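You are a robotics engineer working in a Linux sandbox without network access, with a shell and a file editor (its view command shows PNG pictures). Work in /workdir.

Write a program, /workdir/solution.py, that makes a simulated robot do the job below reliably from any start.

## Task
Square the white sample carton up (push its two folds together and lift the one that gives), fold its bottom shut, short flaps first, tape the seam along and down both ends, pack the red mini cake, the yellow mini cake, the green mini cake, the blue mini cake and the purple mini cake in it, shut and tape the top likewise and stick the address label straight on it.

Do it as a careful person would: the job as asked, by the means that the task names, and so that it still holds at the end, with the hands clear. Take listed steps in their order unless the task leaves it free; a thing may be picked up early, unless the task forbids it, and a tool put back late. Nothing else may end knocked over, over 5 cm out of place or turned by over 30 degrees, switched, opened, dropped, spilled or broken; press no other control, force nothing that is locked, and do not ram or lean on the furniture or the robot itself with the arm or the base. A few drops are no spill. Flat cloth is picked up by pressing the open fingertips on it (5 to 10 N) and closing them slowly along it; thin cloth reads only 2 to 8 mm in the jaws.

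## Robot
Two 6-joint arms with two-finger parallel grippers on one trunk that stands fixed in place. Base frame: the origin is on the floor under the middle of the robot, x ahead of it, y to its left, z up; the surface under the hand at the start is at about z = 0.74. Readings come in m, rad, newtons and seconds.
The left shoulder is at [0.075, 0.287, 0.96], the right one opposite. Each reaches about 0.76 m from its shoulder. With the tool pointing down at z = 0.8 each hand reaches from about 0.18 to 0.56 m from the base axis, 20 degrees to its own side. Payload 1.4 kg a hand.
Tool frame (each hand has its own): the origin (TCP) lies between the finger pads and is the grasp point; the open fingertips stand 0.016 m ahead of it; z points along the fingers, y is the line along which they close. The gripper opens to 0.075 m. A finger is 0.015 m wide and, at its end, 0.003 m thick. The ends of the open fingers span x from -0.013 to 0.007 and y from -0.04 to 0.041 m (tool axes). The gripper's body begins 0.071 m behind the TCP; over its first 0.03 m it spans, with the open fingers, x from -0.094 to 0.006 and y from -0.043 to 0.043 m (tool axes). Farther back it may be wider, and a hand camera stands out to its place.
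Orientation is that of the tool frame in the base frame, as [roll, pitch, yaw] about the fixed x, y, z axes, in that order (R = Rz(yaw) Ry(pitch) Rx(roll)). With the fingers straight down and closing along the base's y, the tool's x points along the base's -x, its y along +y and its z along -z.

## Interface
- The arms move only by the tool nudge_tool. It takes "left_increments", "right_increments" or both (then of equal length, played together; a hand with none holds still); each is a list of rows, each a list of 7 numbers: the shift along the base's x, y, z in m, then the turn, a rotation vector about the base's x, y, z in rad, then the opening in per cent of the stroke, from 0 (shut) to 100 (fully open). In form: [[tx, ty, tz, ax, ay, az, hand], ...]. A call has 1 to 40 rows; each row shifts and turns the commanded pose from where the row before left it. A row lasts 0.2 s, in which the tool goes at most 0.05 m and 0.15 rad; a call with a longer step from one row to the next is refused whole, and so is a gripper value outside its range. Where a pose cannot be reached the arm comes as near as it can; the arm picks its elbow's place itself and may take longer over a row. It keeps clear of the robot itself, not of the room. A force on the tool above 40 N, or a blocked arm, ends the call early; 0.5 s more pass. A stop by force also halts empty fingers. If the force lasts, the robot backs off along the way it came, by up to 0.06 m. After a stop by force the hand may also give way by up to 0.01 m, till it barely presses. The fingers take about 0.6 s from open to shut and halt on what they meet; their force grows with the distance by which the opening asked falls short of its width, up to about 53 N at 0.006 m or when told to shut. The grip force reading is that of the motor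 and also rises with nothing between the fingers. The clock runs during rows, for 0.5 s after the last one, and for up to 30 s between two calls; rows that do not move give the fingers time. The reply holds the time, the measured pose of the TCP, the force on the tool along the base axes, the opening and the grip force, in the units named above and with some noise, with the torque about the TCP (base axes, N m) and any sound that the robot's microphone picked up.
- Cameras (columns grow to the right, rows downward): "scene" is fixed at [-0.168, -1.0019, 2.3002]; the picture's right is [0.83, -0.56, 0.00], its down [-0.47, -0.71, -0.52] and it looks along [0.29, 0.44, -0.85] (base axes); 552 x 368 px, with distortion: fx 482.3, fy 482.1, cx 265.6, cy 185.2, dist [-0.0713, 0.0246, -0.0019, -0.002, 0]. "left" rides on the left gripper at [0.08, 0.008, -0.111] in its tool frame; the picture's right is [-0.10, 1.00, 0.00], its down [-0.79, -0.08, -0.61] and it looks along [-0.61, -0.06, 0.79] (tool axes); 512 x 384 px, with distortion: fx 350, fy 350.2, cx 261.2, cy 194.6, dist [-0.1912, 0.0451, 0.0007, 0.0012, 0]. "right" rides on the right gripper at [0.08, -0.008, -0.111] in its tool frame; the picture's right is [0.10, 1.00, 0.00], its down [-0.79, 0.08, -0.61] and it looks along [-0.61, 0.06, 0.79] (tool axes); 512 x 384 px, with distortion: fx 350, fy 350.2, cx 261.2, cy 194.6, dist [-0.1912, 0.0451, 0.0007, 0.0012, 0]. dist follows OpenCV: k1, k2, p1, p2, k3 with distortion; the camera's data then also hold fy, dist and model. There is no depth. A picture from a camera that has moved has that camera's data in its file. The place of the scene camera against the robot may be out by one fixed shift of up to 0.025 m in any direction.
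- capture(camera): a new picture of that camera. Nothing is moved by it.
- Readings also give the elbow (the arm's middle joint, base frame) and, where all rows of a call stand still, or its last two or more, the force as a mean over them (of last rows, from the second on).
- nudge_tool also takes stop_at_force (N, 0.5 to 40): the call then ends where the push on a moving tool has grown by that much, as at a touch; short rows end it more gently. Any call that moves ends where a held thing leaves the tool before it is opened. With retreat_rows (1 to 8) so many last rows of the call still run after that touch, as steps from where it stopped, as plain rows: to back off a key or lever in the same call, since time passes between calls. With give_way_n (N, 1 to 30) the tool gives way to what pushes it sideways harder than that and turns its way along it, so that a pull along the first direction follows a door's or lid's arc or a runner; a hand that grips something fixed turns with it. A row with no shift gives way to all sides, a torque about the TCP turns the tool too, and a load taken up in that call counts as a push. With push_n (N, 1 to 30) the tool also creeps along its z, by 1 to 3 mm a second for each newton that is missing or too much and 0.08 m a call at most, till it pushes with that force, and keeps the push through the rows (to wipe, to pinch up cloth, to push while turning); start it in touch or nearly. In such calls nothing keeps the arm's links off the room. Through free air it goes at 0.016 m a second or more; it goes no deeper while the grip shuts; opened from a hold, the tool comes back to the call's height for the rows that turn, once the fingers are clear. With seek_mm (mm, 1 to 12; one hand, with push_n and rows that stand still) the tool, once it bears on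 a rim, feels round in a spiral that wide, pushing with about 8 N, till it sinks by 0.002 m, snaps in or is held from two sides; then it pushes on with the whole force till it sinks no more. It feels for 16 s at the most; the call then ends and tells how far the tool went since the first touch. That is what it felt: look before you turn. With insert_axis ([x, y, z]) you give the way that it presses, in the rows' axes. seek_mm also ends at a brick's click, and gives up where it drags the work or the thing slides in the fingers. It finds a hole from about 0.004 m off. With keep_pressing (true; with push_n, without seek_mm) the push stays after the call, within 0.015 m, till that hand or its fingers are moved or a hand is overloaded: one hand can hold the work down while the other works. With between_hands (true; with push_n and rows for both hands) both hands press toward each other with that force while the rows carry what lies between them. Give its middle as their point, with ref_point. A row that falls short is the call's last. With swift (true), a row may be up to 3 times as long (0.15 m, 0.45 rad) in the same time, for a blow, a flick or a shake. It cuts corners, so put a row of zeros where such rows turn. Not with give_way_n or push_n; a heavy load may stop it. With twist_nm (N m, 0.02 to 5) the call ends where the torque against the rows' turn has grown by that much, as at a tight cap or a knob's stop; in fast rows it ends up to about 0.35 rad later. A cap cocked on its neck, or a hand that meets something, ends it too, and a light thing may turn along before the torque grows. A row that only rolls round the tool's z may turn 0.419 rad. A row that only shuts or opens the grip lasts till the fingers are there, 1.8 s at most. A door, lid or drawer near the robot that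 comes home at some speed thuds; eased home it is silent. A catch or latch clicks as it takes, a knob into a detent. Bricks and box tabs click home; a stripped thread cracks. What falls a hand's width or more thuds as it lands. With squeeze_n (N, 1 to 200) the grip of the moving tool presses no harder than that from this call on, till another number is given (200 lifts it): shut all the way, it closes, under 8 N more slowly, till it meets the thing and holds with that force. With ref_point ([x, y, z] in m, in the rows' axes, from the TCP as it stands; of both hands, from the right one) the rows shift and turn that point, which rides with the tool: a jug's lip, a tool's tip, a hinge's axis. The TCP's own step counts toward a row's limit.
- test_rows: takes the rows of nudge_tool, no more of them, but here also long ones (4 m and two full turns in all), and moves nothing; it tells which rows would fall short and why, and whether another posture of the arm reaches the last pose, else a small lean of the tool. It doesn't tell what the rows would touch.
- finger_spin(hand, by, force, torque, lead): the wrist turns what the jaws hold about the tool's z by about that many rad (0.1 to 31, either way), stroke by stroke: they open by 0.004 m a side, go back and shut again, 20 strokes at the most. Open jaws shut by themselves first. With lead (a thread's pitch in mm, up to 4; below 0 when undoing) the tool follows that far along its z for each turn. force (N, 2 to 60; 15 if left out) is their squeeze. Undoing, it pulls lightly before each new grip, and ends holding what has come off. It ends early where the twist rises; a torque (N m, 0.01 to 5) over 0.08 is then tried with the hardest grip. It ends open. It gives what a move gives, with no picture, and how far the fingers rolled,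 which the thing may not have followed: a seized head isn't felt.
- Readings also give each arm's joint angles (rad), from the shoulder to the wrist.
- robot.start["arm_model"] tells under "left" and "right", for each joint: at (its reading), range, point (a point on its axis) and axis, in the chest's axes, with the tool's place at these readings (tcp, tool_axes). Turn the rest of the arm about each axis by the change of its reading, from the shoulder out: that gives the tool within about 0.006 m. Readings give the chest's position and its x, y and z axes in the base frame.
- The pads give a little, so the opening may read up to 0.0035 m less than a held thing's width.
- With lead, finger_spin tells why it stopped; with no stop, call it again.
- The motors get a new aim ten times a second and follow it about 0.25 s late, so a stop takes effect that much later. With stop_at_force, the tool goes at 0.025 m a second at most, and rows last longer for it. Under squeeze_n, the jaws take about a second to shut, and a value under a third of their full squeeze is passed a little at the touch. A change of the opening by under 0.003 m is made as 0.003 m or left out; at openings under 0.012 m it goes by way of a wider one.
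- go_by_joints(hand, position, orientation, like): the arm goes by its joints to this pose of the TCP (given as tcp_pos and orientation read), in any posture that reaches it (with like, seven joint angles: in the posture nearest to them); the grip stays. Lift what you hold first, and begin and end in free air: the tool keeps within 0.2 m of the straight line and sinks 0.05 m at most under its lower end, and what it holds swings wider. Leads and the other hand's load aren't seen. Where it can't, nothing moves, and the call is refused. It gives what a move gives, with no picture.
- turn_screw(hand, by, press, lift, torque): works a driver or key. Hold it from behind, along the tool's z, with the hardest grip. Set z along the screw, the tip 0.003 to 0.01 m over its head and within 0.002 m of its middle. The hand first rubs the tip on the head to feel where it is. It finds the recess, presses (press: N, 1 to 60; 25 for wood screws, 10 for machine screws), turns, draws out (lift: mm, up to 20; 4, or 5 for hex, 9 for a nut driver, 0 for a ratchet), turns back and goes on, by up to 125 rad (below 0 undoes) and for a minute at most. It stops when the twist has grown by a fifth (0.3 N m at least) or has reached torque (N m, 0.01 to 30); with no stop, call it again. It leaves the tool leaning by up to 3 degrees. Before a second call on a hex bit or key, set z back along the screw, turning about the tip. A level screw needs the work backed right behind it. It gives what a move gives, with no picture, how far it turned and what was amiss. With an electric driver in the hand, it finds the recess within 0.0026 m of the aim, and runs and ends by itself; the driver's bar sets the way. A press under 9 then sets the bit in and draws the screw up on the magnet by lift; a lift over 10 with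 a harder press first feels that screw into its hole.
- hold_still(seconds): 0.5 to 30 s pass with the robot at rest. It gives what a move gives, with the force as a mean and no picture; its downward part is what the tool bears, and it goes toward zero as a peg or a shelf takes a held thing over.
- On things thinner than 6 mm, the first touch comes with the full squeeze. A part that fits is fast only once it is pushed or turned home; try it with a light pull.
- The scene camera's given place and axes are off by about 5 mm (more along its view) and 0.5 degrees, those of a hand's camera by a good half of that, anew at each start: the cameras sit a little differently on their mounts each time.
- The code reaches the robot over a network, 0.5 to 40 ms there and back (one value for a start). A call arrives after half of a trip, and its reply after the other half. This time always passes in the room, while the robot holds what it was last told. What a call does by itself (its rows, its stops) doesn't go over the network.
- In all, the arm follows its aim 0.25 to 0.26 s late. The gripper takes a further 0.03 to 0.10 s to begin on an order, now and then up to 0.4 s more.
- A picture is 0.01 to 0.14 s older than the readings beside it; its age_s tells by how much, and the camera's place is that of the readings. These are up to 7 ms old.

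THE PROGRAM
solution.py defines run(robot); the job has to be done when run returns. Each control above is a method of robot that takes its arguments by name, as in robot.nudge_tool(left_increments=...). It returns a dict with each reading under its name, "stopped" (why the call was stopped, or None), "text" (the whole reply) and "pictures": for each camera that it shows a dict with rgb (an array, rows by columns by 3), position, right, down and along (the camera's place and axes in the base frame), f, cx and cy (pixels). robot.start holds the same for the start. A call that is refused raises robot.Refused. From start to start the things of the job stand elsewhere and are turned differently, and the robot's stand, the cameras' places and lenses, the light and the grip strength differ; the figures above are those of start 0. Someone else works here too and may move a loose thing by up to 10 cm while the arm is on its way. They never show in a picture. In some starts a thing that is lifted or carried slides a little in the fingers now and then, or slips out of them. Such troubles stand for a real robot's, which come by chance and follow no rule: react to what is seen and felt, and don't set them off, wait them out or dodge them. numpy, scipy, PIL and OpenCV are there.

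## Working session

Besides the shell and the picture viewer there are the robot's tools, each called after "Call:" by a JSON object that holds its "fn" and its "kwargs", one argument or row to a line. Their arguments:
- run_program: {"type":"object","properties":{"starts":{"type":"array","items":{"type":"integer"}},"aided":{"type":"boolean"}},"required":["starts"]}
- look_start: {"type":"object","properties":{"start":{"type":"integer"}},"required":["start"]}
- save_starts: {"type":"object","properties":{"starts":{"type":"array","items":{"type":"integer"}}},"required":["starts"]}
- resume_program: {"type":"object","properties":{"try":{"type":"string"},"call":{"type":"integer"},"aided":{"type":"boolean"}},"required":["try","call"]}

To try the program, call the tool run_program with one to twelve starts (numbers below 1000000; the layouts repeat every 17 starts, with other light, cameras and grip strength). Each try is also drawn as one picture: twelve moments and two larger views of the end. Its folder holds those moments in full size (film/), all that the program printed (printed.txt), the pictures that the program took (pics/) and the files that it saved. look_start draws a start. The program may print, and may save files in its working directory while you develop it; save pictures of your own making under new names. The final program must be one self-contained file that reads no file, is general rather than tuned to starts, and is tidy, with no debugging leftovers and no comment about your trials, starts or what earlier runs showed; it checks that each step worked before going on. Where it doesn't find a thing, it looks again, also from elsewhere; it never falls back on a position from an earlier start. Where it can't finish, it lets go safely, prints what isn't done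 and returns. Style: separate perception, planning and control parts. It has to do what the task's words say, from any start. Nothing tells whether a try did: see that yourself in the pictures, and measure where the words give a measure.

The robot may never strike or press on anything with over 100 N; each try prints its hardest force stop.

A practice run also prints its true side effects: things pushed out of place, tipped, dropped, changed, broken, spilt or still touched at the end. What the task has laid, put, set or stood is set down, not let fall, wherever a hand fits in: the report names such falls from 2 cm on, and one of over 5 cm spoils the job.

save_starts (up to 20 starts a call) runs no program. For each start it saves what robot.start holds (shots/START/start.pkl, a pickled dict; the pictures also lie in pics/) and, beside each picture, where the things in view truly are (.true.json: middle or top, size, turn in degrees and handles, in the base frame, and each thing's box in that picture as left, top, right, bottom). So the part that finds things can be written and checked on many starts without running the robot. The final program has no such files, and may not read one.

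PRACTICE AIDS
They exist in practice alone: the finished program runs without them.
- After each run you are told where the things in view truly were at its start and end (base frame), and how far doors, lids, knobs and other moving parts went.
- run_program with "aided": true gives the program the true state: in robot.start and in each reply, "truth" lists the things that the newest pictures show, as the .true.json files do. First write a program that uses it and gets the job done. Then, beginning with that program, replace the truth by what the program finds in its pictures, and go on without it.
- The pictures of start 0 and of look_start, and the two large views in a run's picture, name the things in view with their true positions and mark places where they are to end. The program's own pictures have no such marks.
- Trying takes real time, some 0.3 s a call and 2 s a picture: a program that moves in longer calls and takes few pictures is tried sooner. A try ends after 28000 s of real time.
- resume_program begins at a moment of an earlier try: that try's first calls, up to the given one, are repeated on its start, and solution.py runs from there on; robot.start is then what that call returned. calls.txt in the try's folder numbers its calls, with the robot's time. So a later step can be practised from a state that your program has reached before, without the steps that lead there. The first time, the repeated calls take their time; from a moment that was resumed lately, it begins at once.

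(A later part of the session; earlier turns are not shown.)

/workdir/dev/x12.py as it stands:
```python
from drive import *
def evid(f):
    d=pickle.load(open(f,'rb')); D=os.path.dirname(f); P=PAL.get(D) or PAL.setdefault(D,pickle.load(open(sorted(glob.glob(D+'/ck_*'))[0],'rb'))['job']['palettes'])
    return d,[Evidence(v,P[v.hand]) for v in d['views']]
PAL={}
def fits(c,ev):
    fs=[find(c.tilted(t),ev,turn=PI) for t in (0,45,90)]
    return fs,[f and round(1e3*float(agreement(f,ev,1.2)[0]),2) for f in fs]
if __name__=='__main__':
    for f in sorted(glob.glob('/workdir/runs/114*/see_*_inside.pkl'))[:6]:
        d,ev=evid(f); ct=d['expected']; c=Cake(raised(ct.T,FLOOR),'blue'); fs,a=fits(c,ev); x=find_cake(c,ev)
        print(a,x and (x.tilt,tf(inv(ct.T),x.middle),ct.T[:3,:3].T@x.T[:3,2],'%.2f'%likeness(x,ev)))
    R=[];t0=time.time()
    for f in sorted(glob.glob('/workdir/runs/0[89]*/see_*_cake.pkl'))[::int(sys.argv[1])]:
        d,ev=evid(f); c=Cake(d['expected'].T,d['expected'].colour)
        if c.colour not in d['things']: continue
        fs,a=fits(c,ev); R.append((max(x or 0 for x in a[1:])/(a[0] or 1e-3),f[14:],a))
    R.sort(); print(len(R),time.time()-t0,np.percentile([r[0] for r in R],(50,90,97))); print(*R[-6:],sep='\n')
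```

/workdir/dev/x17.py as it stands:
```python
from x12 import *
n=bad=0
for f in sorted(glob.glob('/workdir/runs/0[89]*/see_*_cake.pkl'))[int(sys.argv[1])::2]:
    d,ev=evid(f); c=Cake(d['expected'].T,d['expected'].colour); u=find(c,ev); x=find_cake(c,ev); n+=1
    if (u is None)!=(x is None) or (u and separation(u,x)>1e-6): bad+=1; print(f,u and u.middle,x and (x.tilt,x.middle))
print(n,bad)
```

```bash
cd /workdir/dev; export OMP_NUM_THREADS=1 OPENBLAS_NUM_THREADS=1; (./py x17.py 0 > /tmp/r0.txt 2>&1 &) ; ./py x17.py 1 > /tmp/r1.txt 2>&1; sleep 5; cat /tmp/r0.txt /tmp/r1.txt; for f in things finders plans worker job; do diff old/v106/$f.py $f.py; done
```

```text
282 0
282 0
208a209,211
>     def surrounds(self, thing):
>         return (np.abs(tf(inv(self.T), thing.middle)) < vec(LENGTH, WIDTH, HEIGHT) / 2).all()
> 
272,273c275,276
<     """A mini cake; its frame lies in the middle of its base."""
<     RADIUS, HEIGHT, MIDDLE, SIZE, TURN = 0.0275, 0.04, vec(0, 0, 0.02), 0.06, 0
---
>     """A mini cake; its frame lies in the middle of its base. One that has tipped over has its y axis level."""
>     RADIUS, HEIGHT, MIDDLE, SIZE = 0.0275, 0.04, vec(0, 0, 0.02), 0.06
277,279c280,295
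<     def __init__(self, T, colour):
<         super().__init__(T)
<         self.colour = colour
---
>     def __init__(self, foot, colour, tilt=0):
>         """The cake that rests on the origin of a level frame, tilted about its y axis (degrees)."""
>         self.colour, self.tilt = colour, tilt
>         self.rise, self.TURN = (self.RADIUS, PI) if tilt % 180 else (self.MIDDLE[2], 0)
>         super().__init__(foot @ pose(self.rise * EZ, ry(tilt * DEG)) @ pose(-self.MIDDLE))
> 
>     @property
>     def foot(self):
>         return pose(self.middle - self.rise * EZ, self.T[:3, :3] @ ry(-self.tilt * DEG))
> 
>     def tilted(self, tilt):
>         return Cake(self.foot, self.colour, tilt)
> 
>     def facing(self, direction):
>         """The cake as it is or turned end for end, so that its top faces that way."""
>         return self if self.T[:3, 2] @ direction > 0 else self.tilted(wrap(self.tilt + 180, 360))
284a301
>         base = [Drum(self.T, 0.0255, (0.001, 0.01), self.colour)] if self.tilt else []
286c303
<                 Drum(self.T, 0.0272, (0.009, 0.027), "white")]
---
>                 Drum(self.T, 0.0272, (0.009, 0.027), "white")] + base
192a193,224
> def shows_knob(cake, evidence):
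>     """Whether the knob, which is darker than all round it, shows where the cake is thought to have its top."""
>     rings = tf(cake.T, np.array([[radius * heading(k * PI / 12) + 0.038 * EZ for k in range(24)] for radius in (0.004, 0.015)]))
>     knob, face = evidence.view.sample(evidence.rgb.max(2), evidence.view.project(rings))
>     return np.median(knob) < 0.8 * np.percentile(face, 25)
> 
> 
> def attitude_fit(cake, evidence):
>     """How much of the cake's colour in a view it can account for in this attitude, and the cake at the place where it does.
>     One that leans on something looks much like one that stands, and is less likely."""
>     outline, moves = Outline(cake, evidence.view.eye, count=44), slides(cake.middle, around(0.024, 0.002), around(0.024, 0.002), [0])
>     outline.spots.pop("white", None)
>     areas = outline.agreement(evidence, moves) * (0.9 if cake.tilt % 90 else 1)
>     return areas.max(), cake.moved_to(moves[areas.argmax()] @ cake.T)
> 
> 
> def find_cake(cake, evidences):
>     """A cake near where it is thought to be, however it rests there, or None. The view that shows most of it has to be a close one."""
>     grid = plane_grid(raised(cake.foot, 0.03), (-0.15, 0.15), (-0.15, 0.15), 0.003)
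>     amounts = np.array([cv2.GaussianBlur(np.float32(evidence.colour_at(cake.colour, grid) > 0), (0, 0), 7) for evidence in evidences])
>     k, *place = np.unravel_index(amounts.argmax(), amounts.shape)
>     area, found = max((attitude_fit(Cake(pose(grid[tuple(place)] - 0.03 * EZ, cake.foot[:3, :3] @ rz(yaw * DEG)), cake.colour, tilt), evidences[k])
>                        for tilt, turn in ((0, 1), (45, 360), (90, 180)) for yaw in range(0, turn, 15)), key=lambda fit: fit[0])
>     found = found if found.tilt else find(cake.tilted(0), [evidences[k]])
>     if not found or area < 0.0003:
>         return None
>     sight = unit(evidences[k].view.eye - found.middle)
>     if abs(found.T[:3, 2] @ sight) < 0.35:
>         return found.facing(cake.T[:3, 2] + 0.1 * EZ)
>     return found.facing(sight if shows_knob(found.facing(sight), evidences[k]) else -sight)
> 
> 
293,294c325,326
< def find_anywhere(thing, evidences, bench, others):
<     """A rigid thing anywhere on the bench beside the other things, from views of the whole table, or None."""
---
> def find_anywhere(attitudes, evidences, bench, others):
>     """A rigid thing, given in the attitudes that it may have, anywhere on the bench beside the other things, or None."""
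298,299c330,332
<     thing = thing.moved_to(shifted(thing.T, np.r_[vec(0.48, -0.2) - thing.middle[:2], 0]))
<     places = rough_places(thing, evidences, (0.32, 0.68), thing.TURN, 3 if thing.TURN else 6, thing.middle + 2 * EZ, free)
---
>     centred = [thing.moved_to(shifted(thing.T, np.r_[vec(0.48, -0.2) - thing.middle[:2], 0])) for thing in attitudes]
>     places = [place for thing in centred
>               for place in rough_places(thing, evidences, (0.32, 0.68), thing.TURN, 3 if thing.TURN else 6, thing.middle + 2 * EZ, free)]
311c344
<         thing = find_anywhere(thing, evidences, bench, things.values())
---
>         thing = find_anywhere([thing], evidences, bench, things.values())
316c316,317
< CAKE_OPENING, CAKE_TILTS, CAKE_YAWS = 0.075, (-50, -40, -30, -20, -10, 0, 10, 20), range(0, 360, 15)
---
> CAKE_OPENING, TURNING_OPENING, PACKING_OPENING = 0.075, 0.07, 0.066
> CAKE_TILTS, TURNING_TILTS, CAKE_YAWS = range(-50, 21, 10), range(-50, 41, 10), range(0, 360, 15)
339,341c340,341
< def plan_cake_move(arms, name, zone, tilts=None):
<     """A free spot for a cake clear of the zone's points, where it can be taken again (given tilts: by the right hand with one of them).
<     Returns the hand that carries it there, the tilt of its grip and its pose at the spot."""
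---
> def free_spots(arms, name, zone, rightmost=-0.1):
>     """Spots on the table for a cake, clear of the zone's points and of the other things; the handiest come first."""
343c343
<     spots = [on_table((x, y)) for x in np.arange(0.22, 0.62, 0.025) for y in np.arange(-0.1, 0.34, 0.025)]
---
>     spots = [on_table((x, y)) for x in np.arange(0.22, 0.62, 0.025) for y in np.arange(rightmost, 0.34, 0.025)]
346,348c346,353
<     spots.sort(key=lambda T: norm(T[:2, 3] - (0.33, -0.1)) + 0.3 * norm(T[:3, 3] - cake.T[:3, 3]))
<     taking, found = {hand: cake_merits(arms, hand, name, cake.T).max(1) for hand in SIDE}, (-9,)
<     for T in spots:
---
>     return sorted(spots, key=lambda T: norm(T[:2, 3] - (0.33, -0.1)) + 0.3 * norm(T[:3, 3] - cake.T[:3, 3]))
> 
> 
> def plan_cake_move(arms, name, zone, tilts=None):
>     """A free spot for a cake clear of the zone's points, where it can be taken again (given tilts: by the right hand with one of them).
>     Returns the hand that carries it there, the tilt of its grip and its pose at the spot."""
>     taking, found = {hand: cake_merits(arms, hand, name, arms.things[name].T).max(1) for hand in SIDE}, (-9,)
>     for T in free_spots(arms, name, zone):
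361a367,410
> def packed_cakes(carton, count):
>     return [Drum(carton.T @ pose((*spot[1:], FLOOR)), Cake.RADIUS + 0.002, (0, Cake.HEIGHT)) for spot in CAKE_SPOTS[:count]]
> 
> 
> def cake_turns(cake, may_stay_upside_down):
>     """By the turning grips for taking a fallen cake and for setting it down: the tilt at which it comes to rest, and how well that is liked.
>     The fingers close along its level diameter."""
>     tilts, yaws = np.array(list(itertools.product(TURNING_TILTS, CAKE_YAWS))).T
>     across = (yaws % 180 == 0) | (cake.tilt % 180 == 0)
>     turned = wrap((np.where(yaws < 180, cake.tilt, -cake.tilt) - tilts)[:, None] + tilts, 360)
>     rests = 90 * np.round(turned / 90)
>     settles = (np.abs(turned - rests) <= np.where(rests % 180, 5, 25)) & ((np.abs(rests) < 180) | may_stay_upside_down)
>     return rests, np.where(across[:, None] & settles, -0.002 * np.abs(rests) - 0.002 * np.abs(turned - rests), -np.inf)
> 
> 
> def plan_righting(arms, name, zone):
>     """How a hand takes a fallen cake and sets it on a free spot: upright, or else on its side where a hand that leans the other way
>     can take it again. Returns the hand, its grip, its pose at the spot and the cake as it rests there."""
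>     def merits(hand, foot, beside=()):
>         return arms.merits(hand, [raised(foot, rise) @ grips for rise in (0.008, 0.06, 0.12)], TURNING_OPENING, (name,), beside, ends=0).min(0)
> 
>     def worth(merit):
>         return 0.5 * np.minimum(merit, 0.2) + 4 * np.minimum(merit, 0)
> 
>     cake, carton, grips = arms.things[name], arms.things["carton"], cake_grips(TURNING_TILTS, CAKE_YAWS)
>     rests, liking = cake_turns(cake, carton.surrounds(cake))
>     leans = grips[:, :2, 2]
>     opposed = (np.abs(grips[:, :3, 1] @ grips[:, :3, 1].T) > 0.99) & (leans @ leans.T < -0.3 * np.linalg.norm(leans, axis=1)[:, None])
>     beside, flap_give = (packed_cakes(carton, COLOURS.index(name)), 0.06) if carton.surrounds(cake) else ((), 0)
>     taking, choices = {hand: merits(hand, cake.foot, beside) + flap_give for hand in SIDE}, []
>     for T in free_spots(arms, name, zone, -0.6)[::2]:
>         there = {hand: merits(hand, T) for hand in SIDE}
>         retaking = np.where(rests % 180, np.where(opposed, np.maximum(*there.values()), -1).max(1), 1)
>         for hand in SIDE:
>             setting = np.minimum(there[hand], retaking)
>             total = worth(taking[hand])[:, None] + worth(setting) + liking - 0.1 * norm(T[:3, 3] - cake.middle)
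>             i, j = np.unravel_index(total.argmax(), total.shape)
>             plan = hand, inv(cake.T) @ cake.foot @ grips[i], T @ grips[j], Cake(T @ pose(R=frame(EZ, y=grips[j, :3, 1])), name, rests[i, j])
>             choices.append((total[i, j], min(taking[hand][i], setting[i, j]), plan))
>     _, merit, plan = max(choices, key=lambda choice: choice[0])
>     require(merit, "stand the %s cake up again" % name)
>     return plan
> 
> 
371,373c420,421
<     beside = carton.blocks([key for key in carton.flaps if key[0] == -1])
<     beside += [Drum(carton.T @ pose((*spot[1:], FLOOR)), Cake.RADIUS + 0.002, (0, Cake.HEIGHT)) for spot in CAKE_SPOTS[:number]]
<     merits = np.min([arms.merits("right", poses, 0.066, ("carton", *COLOURS), beside, ends=0) for poses in paths], 0)
---
>     beside = carton.blocks([key for key in carton.flaps if key[0] == -1]) + packed_cakes(carton, number)
>     merits = np.min([arms.merits("right", poses, PACKING_OPENING, ("carton", *COLOURS), beside, ends=0) for poses in paths], 0)
79,80c79,80
<         """Search the whole table for a thing, from more and more places."""
<         evidences, others = [], [other for key, other in self.things.items() if key not in (name, "table")]
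---
>         """Search the whole table for a thing from more and more places; for a cake, which is small and may lie on its side, from all."""
>         found, evidences, others = None, [], [other for key, other in self.things.items() if key not in (name, "table")]
86,90c86,93
<                 found = find_anywhere(thing, evidences, self.things["bench"], others)
<                 if found:
<                     self.things[name] = found
<                     return found
<         raise Failure("the %s is not to be found" % (name + " cake" * (name in COLOURS)))
---
>                 found = name not in COLOURS and find_anywhere([thing], evidences, self.things["bench"], others)
>             if found:
>                 break
>         if name in COLOURS:
>             found = find_anywhere([thing, thing.tilted(90)], evidences, self.things["bench"], others)
>         confirm(found, "the %s is not to be found" % (name + " cake" * (name in COLOURS)))
>         self.things[name] = found
>         return found
102c105
<     def still_there(self, name, hand, tolerance, **options):
---
>     def still_there(self, name, hand, tolerance):
105c108
<         found = find(expected, self.look([hand]), **options)
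---
>         found = (find_cake if name in COLOURS else find)(expected, self.look([hand]))
110c113
<     def see(self, name, hand, distance):
---
>     def see(self, name, hand, distance, sight=None):
113c116
<             self.view_from([hand], self.known(name).middle, distance)
---
>             self.view_from([hand], self.known(name).middle, distance, sight)
117a121,134
>     def look_inside(self, x=0.0, y=0.05):
>         self.arms.travel({"right": plan_view(self.arms, "right", self.carton.at(x, y, 0), -EZ)}, speed=0.16, turn=0.55)
>         return self.look(["right"])
> 
>     def see_fallen(self, name):
>         """Look at a fallen cake from above; at one in the carton, where flaps may hide it, from several places."""
>         cake = self.things[name]
>         if self.carton.surrounds(cake):
>             found = find_cake(cake, [self.look_inside(*spot)[0] for spot in ((-0.02, -0.07), (0.05, 0), (0, 0.07))])
>             confirm(found, "the %s cake cannot be made out in the carton" % name)
>             self.things[name] = found
>         else:
>             self.see(name, "left" if cake.middle[1] > -0.05 else "right", 0.36, -EZ)
> 
150a168,173
>     def reach_down(self, hand, above, *path):
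>         """Lower a hand along an exact path."""
>         self.arrive(hand, above, speed=0.1)
>         self.arms.bias[hand] = (self.arms.aimed(hand) - above)[:3, 3]
>         self.arms.track([{hand: [Step(T)]} for T in path], speed=0.06)
> 
220c243,245
<             if self.still_there(name, hand, 0.015) and not self.note_moved():
---
>             unmoved = self.still_there(name, hand, 0.015)
>             confirm(not self.things[name].tilt, "the %s cake has tipped over" % name)
>             if unmoved and not self.note_moved():
223a249,253
>         self.lift_cake(hand, name, grip, 0.07)
> 
>     def lift_cake(self, hand, name, grip, height):
>         """Close the hand gently on the cake between its fingers, and raise it."""
>         arms, T = self.arms, self.things[name].T @ grip
229c259
<         self.lift(hand, name, grip, 0.07, 0.1)
---
>         self.lift(hand, name, grip, height, 0.1)
237a268,283
>     def stand_cake(self, name, zone):
>         """Stand a cake that has tipped over or fallen into the carton upright on the table again, by up to a quarter turn at a time."""
>         for _ in range(5):
>             if not self.known(name).tilt and not self.carton.surrounds(self.things[name]):
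>                 return
>             self.see_fallen(name)
>             hand, grip, there, resting = plan_righting(self.arms, name, zone)
>             entry, *path = [raised(self.things[name].T @ grip, height) for height in (0.12, 0.05, 0.03, 0.002)]
>             self.park(OTHER[hand])
>             self.arms.travel({hand: entry}, TURNING_OPENING)
>             self.reach_down(hand, *path)
>             self.lift_cake(hand, name, grip, 0.12)
>             self.loads[hand] = name, resting, inv(resting.T) @ there
>             self.put_down(hand)
>         raise Failure("the %s cake does not come to stand upright" % name)
> 
288a335
>             self.stand_cake(name, zone)
19a20,21
>         self.packed = set()   # the cakes that the hand has set down in the carton
>         self.flaws = []       # what has been left undone on the way
411,414d412
<     def look_inside(self, x=0.0, y=0.05):
<         self.arms.travel({"right": plan_view(self.arms, "right", self.carton.at(x, y, 0), -EZ)}, speed=0.16, turn=0.55)
<         return self.look(["right"])
< 
420,427c418,420
<     def pack(self, name):
<         """Set a cake down in the carton with the right hand; one that is out of that hand's reach is fetched nearer first."""
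<         arms = self.arms
<         if name not in self.things and self.is_packed(name):
<             return
<         self.spread()
<         paths, setting = plan_packing(arms, self.carton, COLOURS.index(name))
< 
---
>     def fetch_cake(self, name, setting):
>         """Take a cake from the table with the right hand; one that is out of its reach is brought nearer first.
>         Returns the tilt of the grip, which is chosen with regard to the merits for setting the cake down."""
429c422
<             return np.minimum(setting, cake_merits(arms, "right", name, self.known(name).T).max(1) + 0.04)
---
>             return np.minimum(setting, cake_merits(self.arms, "right", name, self.things[name].T).max(1) + 0.04)
430a424
>         self.stand_cake(name, self.carton.points())
435,436c429
<         tilt = best(range(len(paths)), merits(), "pack the %s cake" % name, 0.2, -0.0002 * np.abs(CAKE_TILTS))
<         entry, above, low, there, clear = paths[tilt]
---
>         tilt = best(range(len(setting)), merits(), "pack the %s cake" % name, 0.2, -0.0002 * np.abs(CAKE_TILTS))
437a431,446
>         return tilt
> 
>     def pack(self, name):
>         """Set a cake down in the carton. One that has fallen in is taken out and packed anew; only at last is it left as it lies."""
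>         arms = self.arms
>         if name not in self.things and self.is_packed(name):
>             if name in self.packed:
>                 return
>             self.things[name] = Cake(raised(self.carton.T, FLOOR), name)
>         if self.retry > 3 and self.carton.surrounds(self.known(name)):
>             del self.things[name]
>             self.flaws.append("set down the %s cake, which has fallen into the carton" % name)
>             return
>         self.spread()
>         paths, setting = plan_packing(arms, self.carton, COLOURS.index(name))
>         entry, above, low, there, clear = paths[self.fetch_cake(name, setting)]
440,442c449
<         self.arrive("right", above, speed=0.1)
<         arms.bias["right"] = (arms.aimed("right") - above)[:3, 3]
<         arms.track([{"right": [Step(T)]} for T in (low, there, raised(there, -0.004))], speed=0.06)
---
>         self.reach_down("right", above, low, there, raised(there, -0.004))
444c451,452
<         arms.let_go("right", 0.066)
---
>         arms.let_go("right", PACKING_OPENING)
>         self.packed.add(name)
534c542
<     left_to_do = [what for what, _ in itertools.dropwhile(lambda step: job.attempt(step[1]), job.steps())]
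---
>     left_to_do = [what for what, _ in itertools.dropwhile(lambda step: job.attempt(step[1]), job.steps())] + job.flaws
```

Call:
{"fn": "resume_program", "kwargs": {
  "try": "111_start5007",
  "call": 455,
  "aided": true
}}

```text
start 5007: the program ran to its end; ended at 1088 s after 162 calls; force stops 3, the hardest at 66 N; side effects: so carton left top is still touched; so navy was dropped, not set down; mini cake was let fall 12 cm into its place; picture: runs/117_start5007/film.png
truly, at the start (base frame, m): white sample carton middle [0.408, -0.235, 0.742], turned -82.0 degrees; mini cake middle [0.455, 0.237, 0.76], turned 4.0 degrees; white sample carton inside top [0.364, -0.242, 0.828], turned -82.0 degrees; mini cake middle [0.386, 0.041, 0.76], turned -41.0 degrees; mini cake middle [0.357, -0.054, 0.76], turned -102.0 degrees; mini cake middle [0.361, 0.155, 0.76], turned -80.0 degrees; mini cake middle [0.557, -0.014, 0.76], turned 79.0 degrees; address label middle [0.567, 0.132, 0.815], turned -62.0 degrees; white sample carton left bottom flap middle [0.315, -0.213, 0.749], turned to 0.0 degrees (shut 90.0, open 0.0); white sample carton left wall middle [0.404, -0.201, 0.749], turned to 2.0 degrees (shut 90.0, open 0.0); white sample carton front bottom flap middle [0.315, -0.248, 0.742], turned to 0.0 degrees (shut 90.0, open 0.0); white sample carton left top flap middle [0.493, -0.188, 0.749], turned to 0.0 degrees (shut 90.0, open 0.0); white sample carton front top flap middle [0.501, -0.222, 0.742], turned to 0.0 degrees (shut 90.0, open 0.0); white sample carton back bottom flap middle [0.339, -0.417, 0.752], turned to 0.0 degrees (shut 90.0, open 0.0); white sample carton back wall middle [0.432, -0.404, 0.752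], turned to 178.0 degrees (shut 90.0, open 0.0); white sample carton right bottom flap middle [0.348, -0.451, 0.745], turned to -0.0 degrees (shut 90.0, open 0.0)
truly, at the end (base frame, m): white sample carton middle [0.501, -0.17, 0.792], turned -70.0 degrees; mini cake middle [0.44, -0.099, 0.767], turned 4.0 degrees; white sample carton inside top [0.42, -0.199, 0.748], turned -70.0 degrees; mini cake middle [0.356, -0.131, 0.767], turned 144.0 degrees; mini cake middle [0.465, -0.18, 0.764], turned -157.0 degrees; mini cake middle [0.364, -0.213, 0.764], turned 157.0 degrees; address label middle [0.567, 0.132, 0.815], turned -62.0 degrees; white sample carton back wall middle [0.338, -0.229, 0.792], turned to 90.2 degrees (shut 90.0, open 0.0); white sample carton back bottom flap middle [0.379, -0.215, 0.742], turned to 90.0 degrees (shut 90.0, open 0.0); white sample carton right bottom flap middle [0.446, -0.274, 0.745], turned to 89.7 degrees (shut 90.0, open 0.0); white sample carton front bottom flap middle [0.461, -0.185, 0.742], turned to 90.0 degrees (shut 90.0, open 0.0); white sample carton back top flap middle [0.319, -0.236, 0.881], turned to -28.4 degrees (shut 90.0, open 0.0); white sample carton left bottom flap middle [0.393, -0.126, 0.745], turned to 89.7 degrees (shut 90.0, open 0.0); white sample carton right wall middle [0.461, -0.314, 0.792], turned to 89.8 degrees (shut 90.0, open 0.0); white sample carton left top flap middle [0.388, -0.113, 0.87], turned to 43.9 degrees (shut 90.0, open 0.0); white sample carton left wall middle [0.378, -0.085, 0.792], turned to 89.8 degrees (shut 90.0, open 0.0)
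truly, parts that move: white sample carton left bottom flap turns from 90 (shut) to 0 (open) degrees: 0 at the start, 0 to 89.9 on the way, 89.7 at the end; white sample carton left wall turns from 90 (shut) to 0 (open) degrees: 2 at the start, 2 to 90 on the way, 89.8 at the end; white sample carton front bottom flap turns from 90 (shut) to 0 (open) degrees: 0 at the start, 0 to 90.2 on the way, 90 at the end; white sample carton left top flap turns from 90 (shut) to 0 (open) degrees: 0 at the start, -0.4 to 51.2 on the way, 43.9 at the end; white sample carton front top flap turns from 90 (shut) to 0 (open) degrees: 0 at the start, -51.6 to 0 on the way, -28.2 at the end; white sample carton back bottom flap turns from 90 (shut) to 0 (open) degrees: 0 at the start, 0 to 90.2 on the way, 90 at the end; white sample carton back wall turns from 90 (shut) to 0 (open) degrees: 178 at the start, 90 to 178 on the way, 90.2 at the end; white sample carton right bottom flap turns from 90 (shut) to 0 (open) degrees: -0 at the start, -0 to 89.9 on the way, 89.7 at the end
Trouble: an arm was stopped: stopped in row 4 (right hand): the arm was blocked (forearm on something outside); the commanded pose is now the measured one.
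Trouble: something is in the way beside the blue cake.
Trouble: something is in the way beside the blue cake.
```

```bash
cd /workdir; cat runs/117_start5007/log.txt | cut -c1-220 | head -120; ls runs/117_start5007 | head -80
```

```text
RECOVER 100
TEXT 101 heard: thud
HEARD 101 thud
SEE 113 recover at [ 0.443 -0.211  0.792] yaw -56.7 z[0. 0. 1.] shear 0.0 LRNF 2 2 -25 -29 / 90 90 90 90 off 0 0 0.0 like 0.87 ERR -2 -0 0.9 z0 sh0.0 fl 2 2 3 -1
INSIDE 116 (-0.028, -0.04) fit 0.34
INSIDE 119 (-0.02, -0.07) fit 0.34
INSIDE 122 (0.05, 0) fit 0.27
INSIDE 125 (0, 0.07) fit 0.38
TEXT 132 the right forearm leant on something, up to 12 N
TEXT 133 the right forearm leant on something, up to 19 N
TEXT 133 stopped in row 4 (right hand): the arm was blocked (forearm on something outside); the commanded pose is now the measured one
TROUBLE 133 an arm was stopped: stopped in row 4 (right hand): the arm was blocked (forearm on something outside); the commanded pose is now the measured one < pack:446 fetch_cake:424 stand_cake:278 reach_down:172 track:
RECOVER 134
TEXT 135 the right forearm leant on something, up to 6 N
TEXT 136 the right forearm leant on something, up to 6 N
TEXT 137 the right forearm leant on something, up to 6 N
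TEXT 138 the right forearm leant on something, up to 6 N
TEXT 139 the right forearm leant on something, up to 6 N
TEXT 140 the right forearm leant on something, up to 6 N
TEXT 141 the right forearm leant on something, up to 5 N
SEE 149 recover at [ 0.426 -0.232  0.792] yaw -30.4 z[0. 0. 1.] shear 1.3 LRNF 2 2 -27 -29 / 90 90 90 90 off -17 -21 26.4 like 0.86 ERR -1 -1 1.0 z0 sh1.3 fl 2 3 1 -1
SEE 161 spread at [ 0.449 -0.22   0.792] yaw -59.0 z[0. 0. 1.] shear -1.3 LRNF 0 2 -23 -27 / 90 90 90 90 off -1 0 0.0 like 0.89 ERR -3 0 0.1 z0 sh-1.3 fl 0 3 5 1
INSIDE 164 (-0.02, -0.07) fit 0.27
INSIDE 167 (0.05, 0) fit 0.32
INSIDE 170 (0, 0.07) fit 0.30
TEXT 175 the right forearm leant on something, up to 5 N
TEXT 176 the right forearm leant on something, up to 5 N
TEXT 177 the right forearm leant on something, up to 4 N
TEXT 179 the right forearm leant on something, up to 10 N
TEXT 179 stopped in row 2 (right hand): the force on the tool passed its limit at 43 N (the readings are from after the stop); the commanded pose is now the measured one
TROUBLE 179 something is in the way beside the blue cake < pack:446 fetch_cake:424 stand_cake:279 lift_cake:255 confirm:21
RECOVER 180
SEE 195 recover at [ 0.44  -0.232  0.792] yaw -61.3 z[0. 0. 1.] shear 0.0 LRNF 14 2 -23 -27 / 90 90 90 90 off -9 -12 -2.3 like 0.89 ERR -2 -1 0.8 z0 sh0.0 fl 1 3 5 1
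INSIDE 198 (-0.02, -0.07) fit 0.31
INSIDE 201 (0.05, 0) fit 0.26
INSIDE 204 (0, 0.07) fit 0.36
TEXT 209 stopped in row 1 (right hand): the force on the tool passed its limit at 66 N (the readings are from after the stop); the commanded pose is now the measured one
TROUBLE 213 something is in the way beside the blue cake < pack:446 fetch_cake:424 stand_cake:279 lift_cake:255 confirm:21
RECOVER 214
SEE 231 recover at [ 0.418 -0.19   0.792] yaw -53.7 z[0. 0. 1.] shear 0.0 LRNF 36 2 -27 -27 / 90 90 90 90 off -22 42 7.6 like 0.92 ERR -1 -2 1.1 z0 sh-0.1 fl 4 3 1 1
SEE 243 spread at [ 0.449 -0.219  0.792] yaw -59.4 z[0. 0. 1.] shear -1.3 LRNF 32 2 -25 -25 / 90 90 90 90 off -1 1 -0.4 like 0.90 ERR -3 -1 0.1 z0 sh-1.4 fl 0 3 4 3
INSIDE 246 (-0.02, -0.07) fit 0.30
INSIDE 249 (0.05, 0) fit 0.26
INSIDE 252 (0, 0.07) fit 0.34
TEXT 261 stopped in row 2 (right hand): the force on the tool passed its limit at 42 N (the readings are from after the stop); the commanded pose is now the measured one
TROUBLE 261 something is in the way beside the blue cake < pack:446 fetch_cake:424 stand_cake:279 lift_cake:255 confirm:21
calls.txt
ck_113_blue.pkl
ck_149_blue.pkl
ck_161_blue.pkl
ck_195_blue.pkl
ck_231_blue.pkl
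ck_243_blue.pkl
film
film.png
log.txt
pics
printed.txt
rec.pkl
see_113_carton.pkl
see_116_inside.pkl
see_119_inside.pkl
see_122_inside.pkl
see_125_inside.pkl
see_149_carton.pkl
see_161_carton.pkl
see_164_inside.pkl
see_167_inside.pkl
see_170_inside.pkl
see_195_carton.pkl
see_198_inside.pkl
see_201_inside.pkl
see_204_inside.pkl
see_231_carton.pkl
see_243_carton.pkl
see_246_inside.pkl
see_249_inside.pkl
see_252_inside.pkl
solution.py
```

View /workdir/runs/117_start5007/film.png

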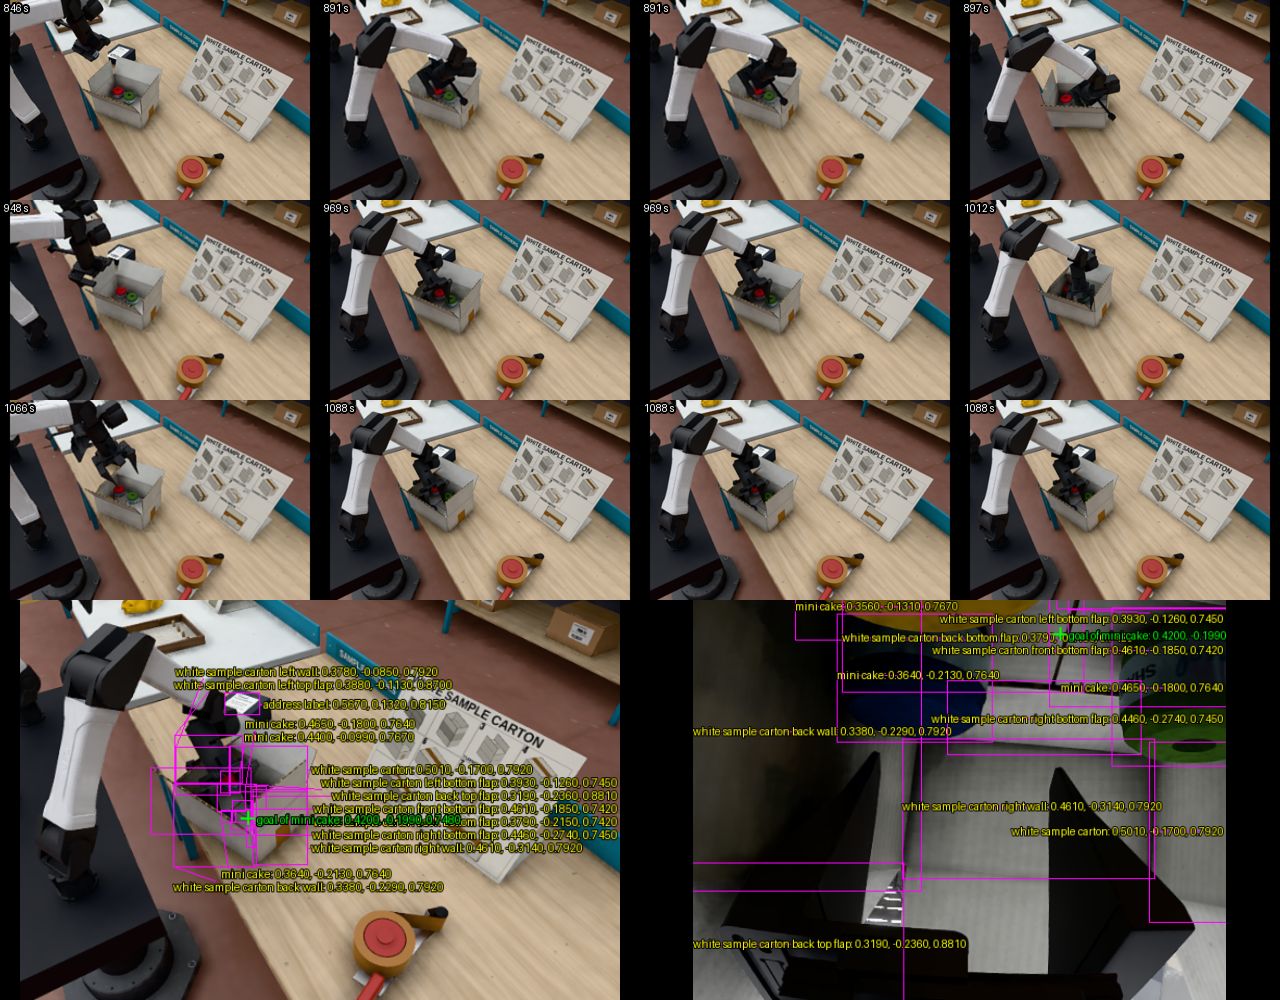

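```bash
cd /workdir; cut -c1-200 runs/116_start5007/log.txt | head -40; cd dev; sed -n 310,440p plans.py; cat x18.py x19.py x20.py
```

```text
RECOVER 100
TEXT 101 heard: thud
HEARD 101 thud
SEE 113 recover at [ 0.443 -0.211  0.792] yaw -56.7 z[0. 0. 1.] shear 0.0 LRNF 2 2 -25 -29 / 90 90 90 90 off 0 0 0.0 like 0.88 ERR -2 -0 0.9 z0 sh0.0 fl 2 2 3 -1
INSIDE 116 (-0.028, -0.04) fit 0.29
INSIDE 119 (-0.02, -0.07) fit 0.34
INSIDE 122 (0.05, 0) fit 0.29
INSIDE 125 (0, 0.07) fit 0.38
LIFT 137 right blue width 0.0555
PUT 138 right [ 0.395 -0.4    0.76 ] 0.0
TEXT 139 stopped in row 37 (right hand): the held thing left the tool; the commanded pose is now the measured one
TROUBLE 139 an arm was stopped on its way: stopped in row 37 (right hand): the held thing left the tool; the commanded pose is now the measured one < pack:446 fetch_cake:424 stand_cake:281 put_down:10
RECOVER 140
SEE 157 recover at [ 0.432 -0.219  0.792] yaw -54.4 z[0. 0. 1.] shear 0.0 LRNF 0 4 -25 -31 / 90 90 90 90 off -11 -8 2.3 like 0.89 ERR -2 -3 1.4 z0 sh0.0 fl 1 4 3 -4
INSIDE 160 (-0.028, -0.04) fit 0.31
INSIDE 163 (0.05, 0.05) fit 0.35
INSIDE 166 (-0.02, -0.07) fit 0.32
THING 185 blue off 2 -2 -0.0 like 0.72 ERR -2 0 -0.0
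  TILT -180.0 true 180 at [ 0.373 -0.39   0.76 ] err [-2.4  0.   0. ]
TROUBLE 185 the blue cake has tipped over < pack:446 fetch_cake:427 move_cake:265 pick_cake:244 confirm:21
RECOVER 186
SEE 201 recover at [ 0.433 -0.218  0.792] yaw -54.4 z[0. 0. 1.] shear 0.0 LRNF 0 4 -27 -29 / 90 90 90 90 off 1 1 -0.0 like 0.89 ERR -1 -2 1.4 z-0 sh0.0 fl 1 4 1 -2
THING 204 blue off -1 -3 0.0 like 0.92 ERR -3 -3 -0.0
  TILT -180.0 true 180 at [ 0.372 -0.393  0.76 ] err [-3.4 -3.   0. ]
LIFT 213 right blue width 0.0529
PUT 214 right [ 0.395 -0.5    0.767] -90.0
THING 224 blue off NONE like 0.09 ERR NONE
TROUBLE 224 the blue cake is gone from its place < pack:446 fetch_cake:424 stand_cake:273 see_fallen:133 see:117 still_there:4 still_there:70 still_there:109 confirm:21
RECOVER 225
SEE 239 recover at [ 0.435 -0.217  0.792] yaw -54.0 z[0. 0. 1.] shear 0.0 LRNF 0 4 -27 -27 / 90 90 90 90 off 2 1 0.4 like 0.89 ERR -0 -2 1.3 z-0 sh0.0 fl 1 4 0 0
INSIDE 242 (-0.028, -0.04) fit 0.25
INSIDE 245 (0.05, 0.05) fit 0.32
INSIDE 248 (-0.02, -0.07) fit 0.27
THING 279 blue off NONE like 0.01 ERR NONE
TROUBLE 279 the blue cake is gone from its place < pack:446 fetch_cake:427 move_cake:265 pick_cake:243 still_there:4 still_there:70 still_there:109 confirm:21
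# ---- cakes --------------------------------------------------------------------------
def cake_grips(tilts, yaws):
    """Poses of the tool in a cake's frame: the fingers close level, and the tool tilts about that line."""
    return np.array([pose((0, 0, 0.029), rz(yaw * DEG) @ ry(tilt * DEG) @ FINGERS_DOWN) for tilt in tilts for yaw in yaws])


CAKE_OPENING, TURNING_OPENING, PACKING_OPENING = 0.075, 0.07, 0.066
CAKE_TILTS, TURNING_TILTS, CAKE_YAWS = range(-50, 21, 10), range(-50, 41, 10), range(0, 360, 15)
CAKE_SPOTS = ((-0.076, -0.08, 0.04), (-0.076, -0.08, -0.04), (-0.012, -0.028, 0.04), (-0.012, -0.028, -0.04), (0.028, 0.012, 0))


def cake_merits(arms, hand, name, T):
    """Merits by (tilt, yaw) of the grips on a cake that stands at T."""
    poses = T @ cake_grips(CAKE_TILTS, CAKE_YAWS)
    table = np.minimum(*(arms.merits(hand, P, CAKE_OPENING, (name,), ends=0) * 1.5 for P in (pose(0.008 * EZ) @ poses, pose(0.06 * EZ) @ poses)))
    return table.reshape(len(CAKE_TILTS), -1)


def later_merit(arms, name, T):
    """The merit of the best grip of either hand on a cake at T, once the open carton stands at its site."""
    with arms.supposing({"carton": ready_to_pack(standing_site(arms, FOLDING_YAW))}):
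        return max(cake_merits(arms, hand, name, T).max() for hand in SIDE)


def hemmed_in(arms, name):
    """Whether a cake had better be fetched before the carton stands in the way."""
    T = arms.things[name].T
    return later_merit(arms, name, T) < min(0.12, max(cake_merits(arms, hand, name, T).max() for hand in SIDE) - 0.02)


def free_spots(arms, name, zone, rightmost=-0.1):
    """Spots on the table for a cake, clear of the zone's points and of the other things; the handiest come first."""
    cake, others = arms.things[name], [other for other in arms.things if other not in (name, "table")]
    spots = [on_table((x, y)) for x in np.arange(0.22, 0.62, 0.025) for y in np.arange(rightmost, 0.34, 0.025)]
    spots = [T for T in spots if arms.things["bench"].inside(T[:3, 3]) > 0.05 and cake.moved_to(T).blocks()[0].distance(zone).min() > 0.03
             and clearance(arms, T[:3, 3] + np.outer((0.02, 0.075), EZ), others) > Cake.RADIUS + 0.022]
    return sorted(spots, key=lambda T: norm(T[:2, 3] - (0.33, -0.1)) + 0.3 * norm(T[:3, 3] - cake.T[:3, 3]))


def plan_cake_move(arms, name, zone, tilts=None):
    """A free spot for a cake clear of the zone's points, where it can be taken again (given tilts: by the right hand with one of them).
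    Returns the hand that carries it there, the tilt of its grip and its pose at the spot."""
    taking, found = {hand: cake_merits(arms, hand, name, arms.things[name].T).max(1) for hand in SIDE}, (-9,)
    for T in free_spots(arms, name, zone):
        for hand in [hand for hand in SIDE if taking[hand].max() > found[0]]:
            setting = cake_merits(arms, hand, name, T)
            merits = np.minimum(np.minimum(taking[hand], setting.max(1)), 0.15) - 0.0002 * np.abs(CAKE_TILTS)
            retaking = later_merit(arms, name, T) - 0.05 if tilts is None else cake_merits(arms, "right", name, T)[tilts].max()
            merit, tilt = min(merits.max(), retaking), merits.argmax()
            if merit > found[0]:
                found = (merit, hand, tilt, T @ cake_grips([CAKE_TILTS[tilt]], CAKE_YAWS)[setting[tilt].argmax()])
        if found[0] > 0.08:
            break
    require(found[0], "move the %s cake" % name)
    return found[1:]


def packed_cakes(carton, count):
    return [Drum(carton.T @ pose((*spot[1:], FLOOR)), Cake.RADIUS + 0.002, (0, Cake.HEIGHT)) for spot in CAKE_SPOTS[:count]]


def cake_turns(cake, may_stay_upside_down):
    """By the turning grips for taking a fallen cake and for setting it down: the tilt at which it comes to rest, and how well that is liked.
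    The fingers close along its level diameter."""
    tilts, yaws = np.array(list(itertools.product(TURNING_TILTS, CAKE_YAWS))).T
    across = (yaws % 180 == 0) | (cake.tilt % 180 == 0)
    turned = wrap((np.where(yaws < 180, cake.tilt, -cake.tilt) - tilts)[:, None] + tilts, 360)
    rests = 90 * np.round(turned / 90)
    settles = (np.abs(turned - rests) <= np.where(rests % 180, 5, 25)) & ((np.abs(rests) < 180) | may_stay_upside_down)
    return rests, np.where(across[:, None] & settles, -0.002 * np.abs(rests) - 0.002 * np.abs(turned - rests), -np.inf)


def plan_righting(arms, name, zone):
    """How a hand takes a fallen cake and sets it on a free spot: upright, or else on its side where a hand that leans the other way
    can take it again. Returns the hand, its grip, its pose at the spot and the cake as it rests there."""
    def merits(hand, foot, beside=()):
        return arms.merits(hand, [raised(foot, rise) @ grips for rise in (0.008, 0.06, 0.12)], TURNING_OPENING, (name,), beside, ends=0).min(0)

    def worth(merit):
        return 0.5 * np.minimum(merit, 0.2) + 4 * np.minimum(merit, 0)

    cake, carton, grips = arms.things[name], arms.things["carton"], cake_grips(TURNING_TILTS, CAKE_YAWS)
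    rests, liking = cake_turns(cake, carton.surrounds(cake))
    leans = grips[:, :2, 2]
    opposed = (np.abs(grips[:, :3, 1] @ grips[:, :3, 1].T) > 0.99) & (leans @ leans.T < -0.3 * np.linalg.norm(leans, axis=1)[:, None])
    beside, flap_give = (packed_cakes(carton, COLOURS.index(name)), 0.06) if carton.surrounds(cake) else ((), 0)
    taking, choices = {hand: merits(hand, cake.foot, beside) + flap_give for hand in SIDE}, []
    for T in free_spots(arms, name, zone, -0.6)[::2]:
        there = {hand: merits(hand, T) for hand in SIDE}
        retaking = np.where(rests % 180, np.where(opposed, np.maximum(*there.values()), -1).max(1), 1)
        for hand in SIDE:
            setting = np.minimum(there[hand], retaking)
            total = worth(taking[hand])[:, None] + worth(setting) + liking - 0.1 * norm(T[:3, 3] - cake.middle)
            i, j = np.unravel_index(total.argmax(), total.shape)
            plan = hand, inv(cake.T) @ cake.foot @ grips[i], T @ grips[j], Cake(T @ pose(R=frame(EZ, y=grips[j, :3, 1])), name, rests[i, j])
            choices.append((total[i, j], min(taking[hand][i], setting[i, j]), plan))
    _, merit, plan = max(choices, key=lambda choice: choice[0])
    require(merit, "stand the %s cake up again" % name)
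    return plan


def plan_packing(arms, carton, number):
    """For each tilt of the grip, the right hand's roomiest way to lower a cake into the carton and slide it along the floor to the
    spot of that number. Returns paths of the tool and their merits."""
    first, last, y = CAKE_SPOTS[number]
    leans = np.array([pose((0, 0, 0.02 + 0.022 * np.sin(lean * DEG)), expm(heading(way) * lean * DEG)) @ pose((0, 0, -0.02))
                      for lean, count in ((0, 1), (8, 6), (15, 8)) for way in np.arange(count) * 2 * PI / count])
    held = leans[None] @ cake_grips(CAKE_TILTS, CAKE_YAWS)[:, None]
    paths = np.array([carton.T @ pose(vec(*place) + FLOOR * EZ) @ held for place in (
        (0.7 * first, 0, 0.12), (first, y, 0.052), (first, y, 0.006), (last, y, 0.004), (last, y, 0.04))])
    beside = carton.blocks([key for key in carton.flaps if key[0] == -1]) + packed_cakes(carton, number)
    merits = np.min([arms.merits("right", poses, PACKING_OPENING, ("carton", *COLOURS), beside, ends=0) for poses in paths], 0)
    merits = (np.minimum(merits, 0.25) + leans[:, 2, 2] - 1).reshape(len(CAKE_TILTS), -1)
    return paths.reshape(len(paths), len(merits), -1, 4, 4).swapaxes(0, 1)[np.arange(len(merits)), :, merits.argmax(1)], merits.max(1)


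# ---- label --------------------------------------------------------------------------
PEEL_TWIST = 1 * DEG  # how far the label turns in the fingers as it is peeled off
LABEL_GRIPS = np.array([pose((0.001 - Feeder.LABEL[0] / 2, 0, 0), ry(pitch * DEG) @ frame(heading(skew * DEG), y=flip * EZ))
                        for skew in (0, -15, 15, -30, 30, -42) for pitch in (20, 30) for flip in (1, -1)])


def label_on(carton, back=0.0, height=0.0, pitch=0.0):
    """The frame of the label as it is brought onto the middle of the carton's top, held at its left end."""
    half = Feeder.LABEL[0] / 2
    return carton.T @ pose((-half - 0.015 - back, 0, TOP + height), rz(PEEL_TWIST) @ ry(pitch * DEG)) @ pose((half, 0, 0))


def label_merits(arms, carton):
    """Merits of the grips for peeling the label off beside this carton and for laying it on."""
    label = arms.things["feeder"].T
from x12 import *
from x15 import load
job=load('/workdir/runs/114_start5007/ck_055_blue.pkl'); arms=job.arms; ct=job.carton
d,ev=evid('/workdir/runs/114_start5007/see_093_inside.pkl')
cake=job.things['blue']=find_cake(Cake(raised(ct.T,FLOOR),'blue'),ev)
grips=cake_grips(TURNING_TILTS,(0,180)); np.set_printoptions(precision=2)
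for hand in SIDE:
    for rise in (.008,.06,.12):
        P=raised(cake.foot,rise)@grips
        print(hand,rise,'all',arms.merits(hand,P,.066,('blue',),packed_cakes(ct,3),ends=0).reshape(-1,2).T.clip(-1).ravel())
    print('free',arms.merits(hand,raised(cake.foot,.008)@grips,.066,('blue','carton'),ends=0).reshape(-1,2).T.clip(-1).ravel())
sp=free_spots(arms,'blue',ct.points(),-.6)[::2]; g=cake_grips(TURNING_TILTS,CAKE_YAWS); print(len(sp))
for hand in SIDE: print(hand,np.max([arms.merits(hand,[raised(T,r)@g for r in (.008,.06,.12)],.066,('blue',),ends=0).min(0).reshape(10,-1).max(1) for T in sp],0))
B=hand_balls('right',.066)
for t in (-30,-20,-10,0,10,20):
    T=raised(cake.foot,.008)@cake_grips([t],[0])[0]; P=tf(T,B[:,:3]); D=np.array([b.distance(P)-B[:,3] for b in ct.blocks()])
    print(t,[(k,B[D[k].argmin()].round(3).tolist(),round(D[k].min()*1000)) for k in range(len(D)) if D[k].min()<.004])
print([tf(inv(ct.T),b.T[:3,3]).round(2).tolist() for b in ct.blocks()])
from x12 import *
def kn(cake,evidence):
    rings = tf(cake.T, np.array([[radius * heading(k * PI / 12) + 0.038 * EZ for k in range(24)] for radius in (0.004, 0.015)]))
    knob, face = evidence.view.sample(evidence.rgb.max(2), evidence.view.project(rings))
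    return round(float(np.median(knob) / np.percentile(face, 25)),2)
for f in sorted(glob.glob('/workdir/runs/114*/see_*_inside.pkl'))[:3]+sorted(glob.glob('/workdir/runs/115*/see_*_cake.pkl'))[:1]:
    d,ev=evid(f); ct=d['things']['carton']
    print([((x.tilt,kn(x.facing(ev[0].view.eye-x.middle),ev[0])) if x else None) for col in COLOURS[:4] for x in [find_cake(Cake(raised(ct.T,FLOOR),col),ev)]])
for n in (185,204):
    d,ev=evid('/workdir/runs/116_start5007/see_%d_cake.pkl'%n); print(kn(d['things']['blue'].tilted(0),ev[0]))
R=[]
for f in sorted(glob.glob('/workdir/runs/0[89]*/see_*_cake.pkl')):
    d,ev=evid(f); c=d['things'].get(d['expected'].colour)
    if c: R.append(kn(c,ev[0]))
print(len(R),np.percentile(R,(0,50,90,99,100)))
from x12 import *
import finders
old=finders.attitude_fit; S={}
def af(c,e):
    r=old(c,e); S[c.tilt]=max(S.get(c.tilt,-9),round(float(r[0])*1e3,2)); return r
finders.attitude_fit=af
def one(c,ev):
    S.clear(); x=find_cake(c,ev); return dict(S),x and (x.tilt,x.middle,x.T[:3,2])
if __name__=='__main__':
    E=[]
    for n in (119,122,125):
        d,ev=evid('/workdir/runs/116_start5007/see_%d_inside.pkl'%n); c=Cake(raised(d['expected'].T,FLOOR),'blue'); E+=ev; print(n,one(c,ev))
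    print(one(c,E))
    for f in sorted(glob.glob('/workdir/runs/116_start5007/see_*_cake.pkl')):
        d,ev=evid(f); print(f[-12:],one(d['expected'],ev))
```

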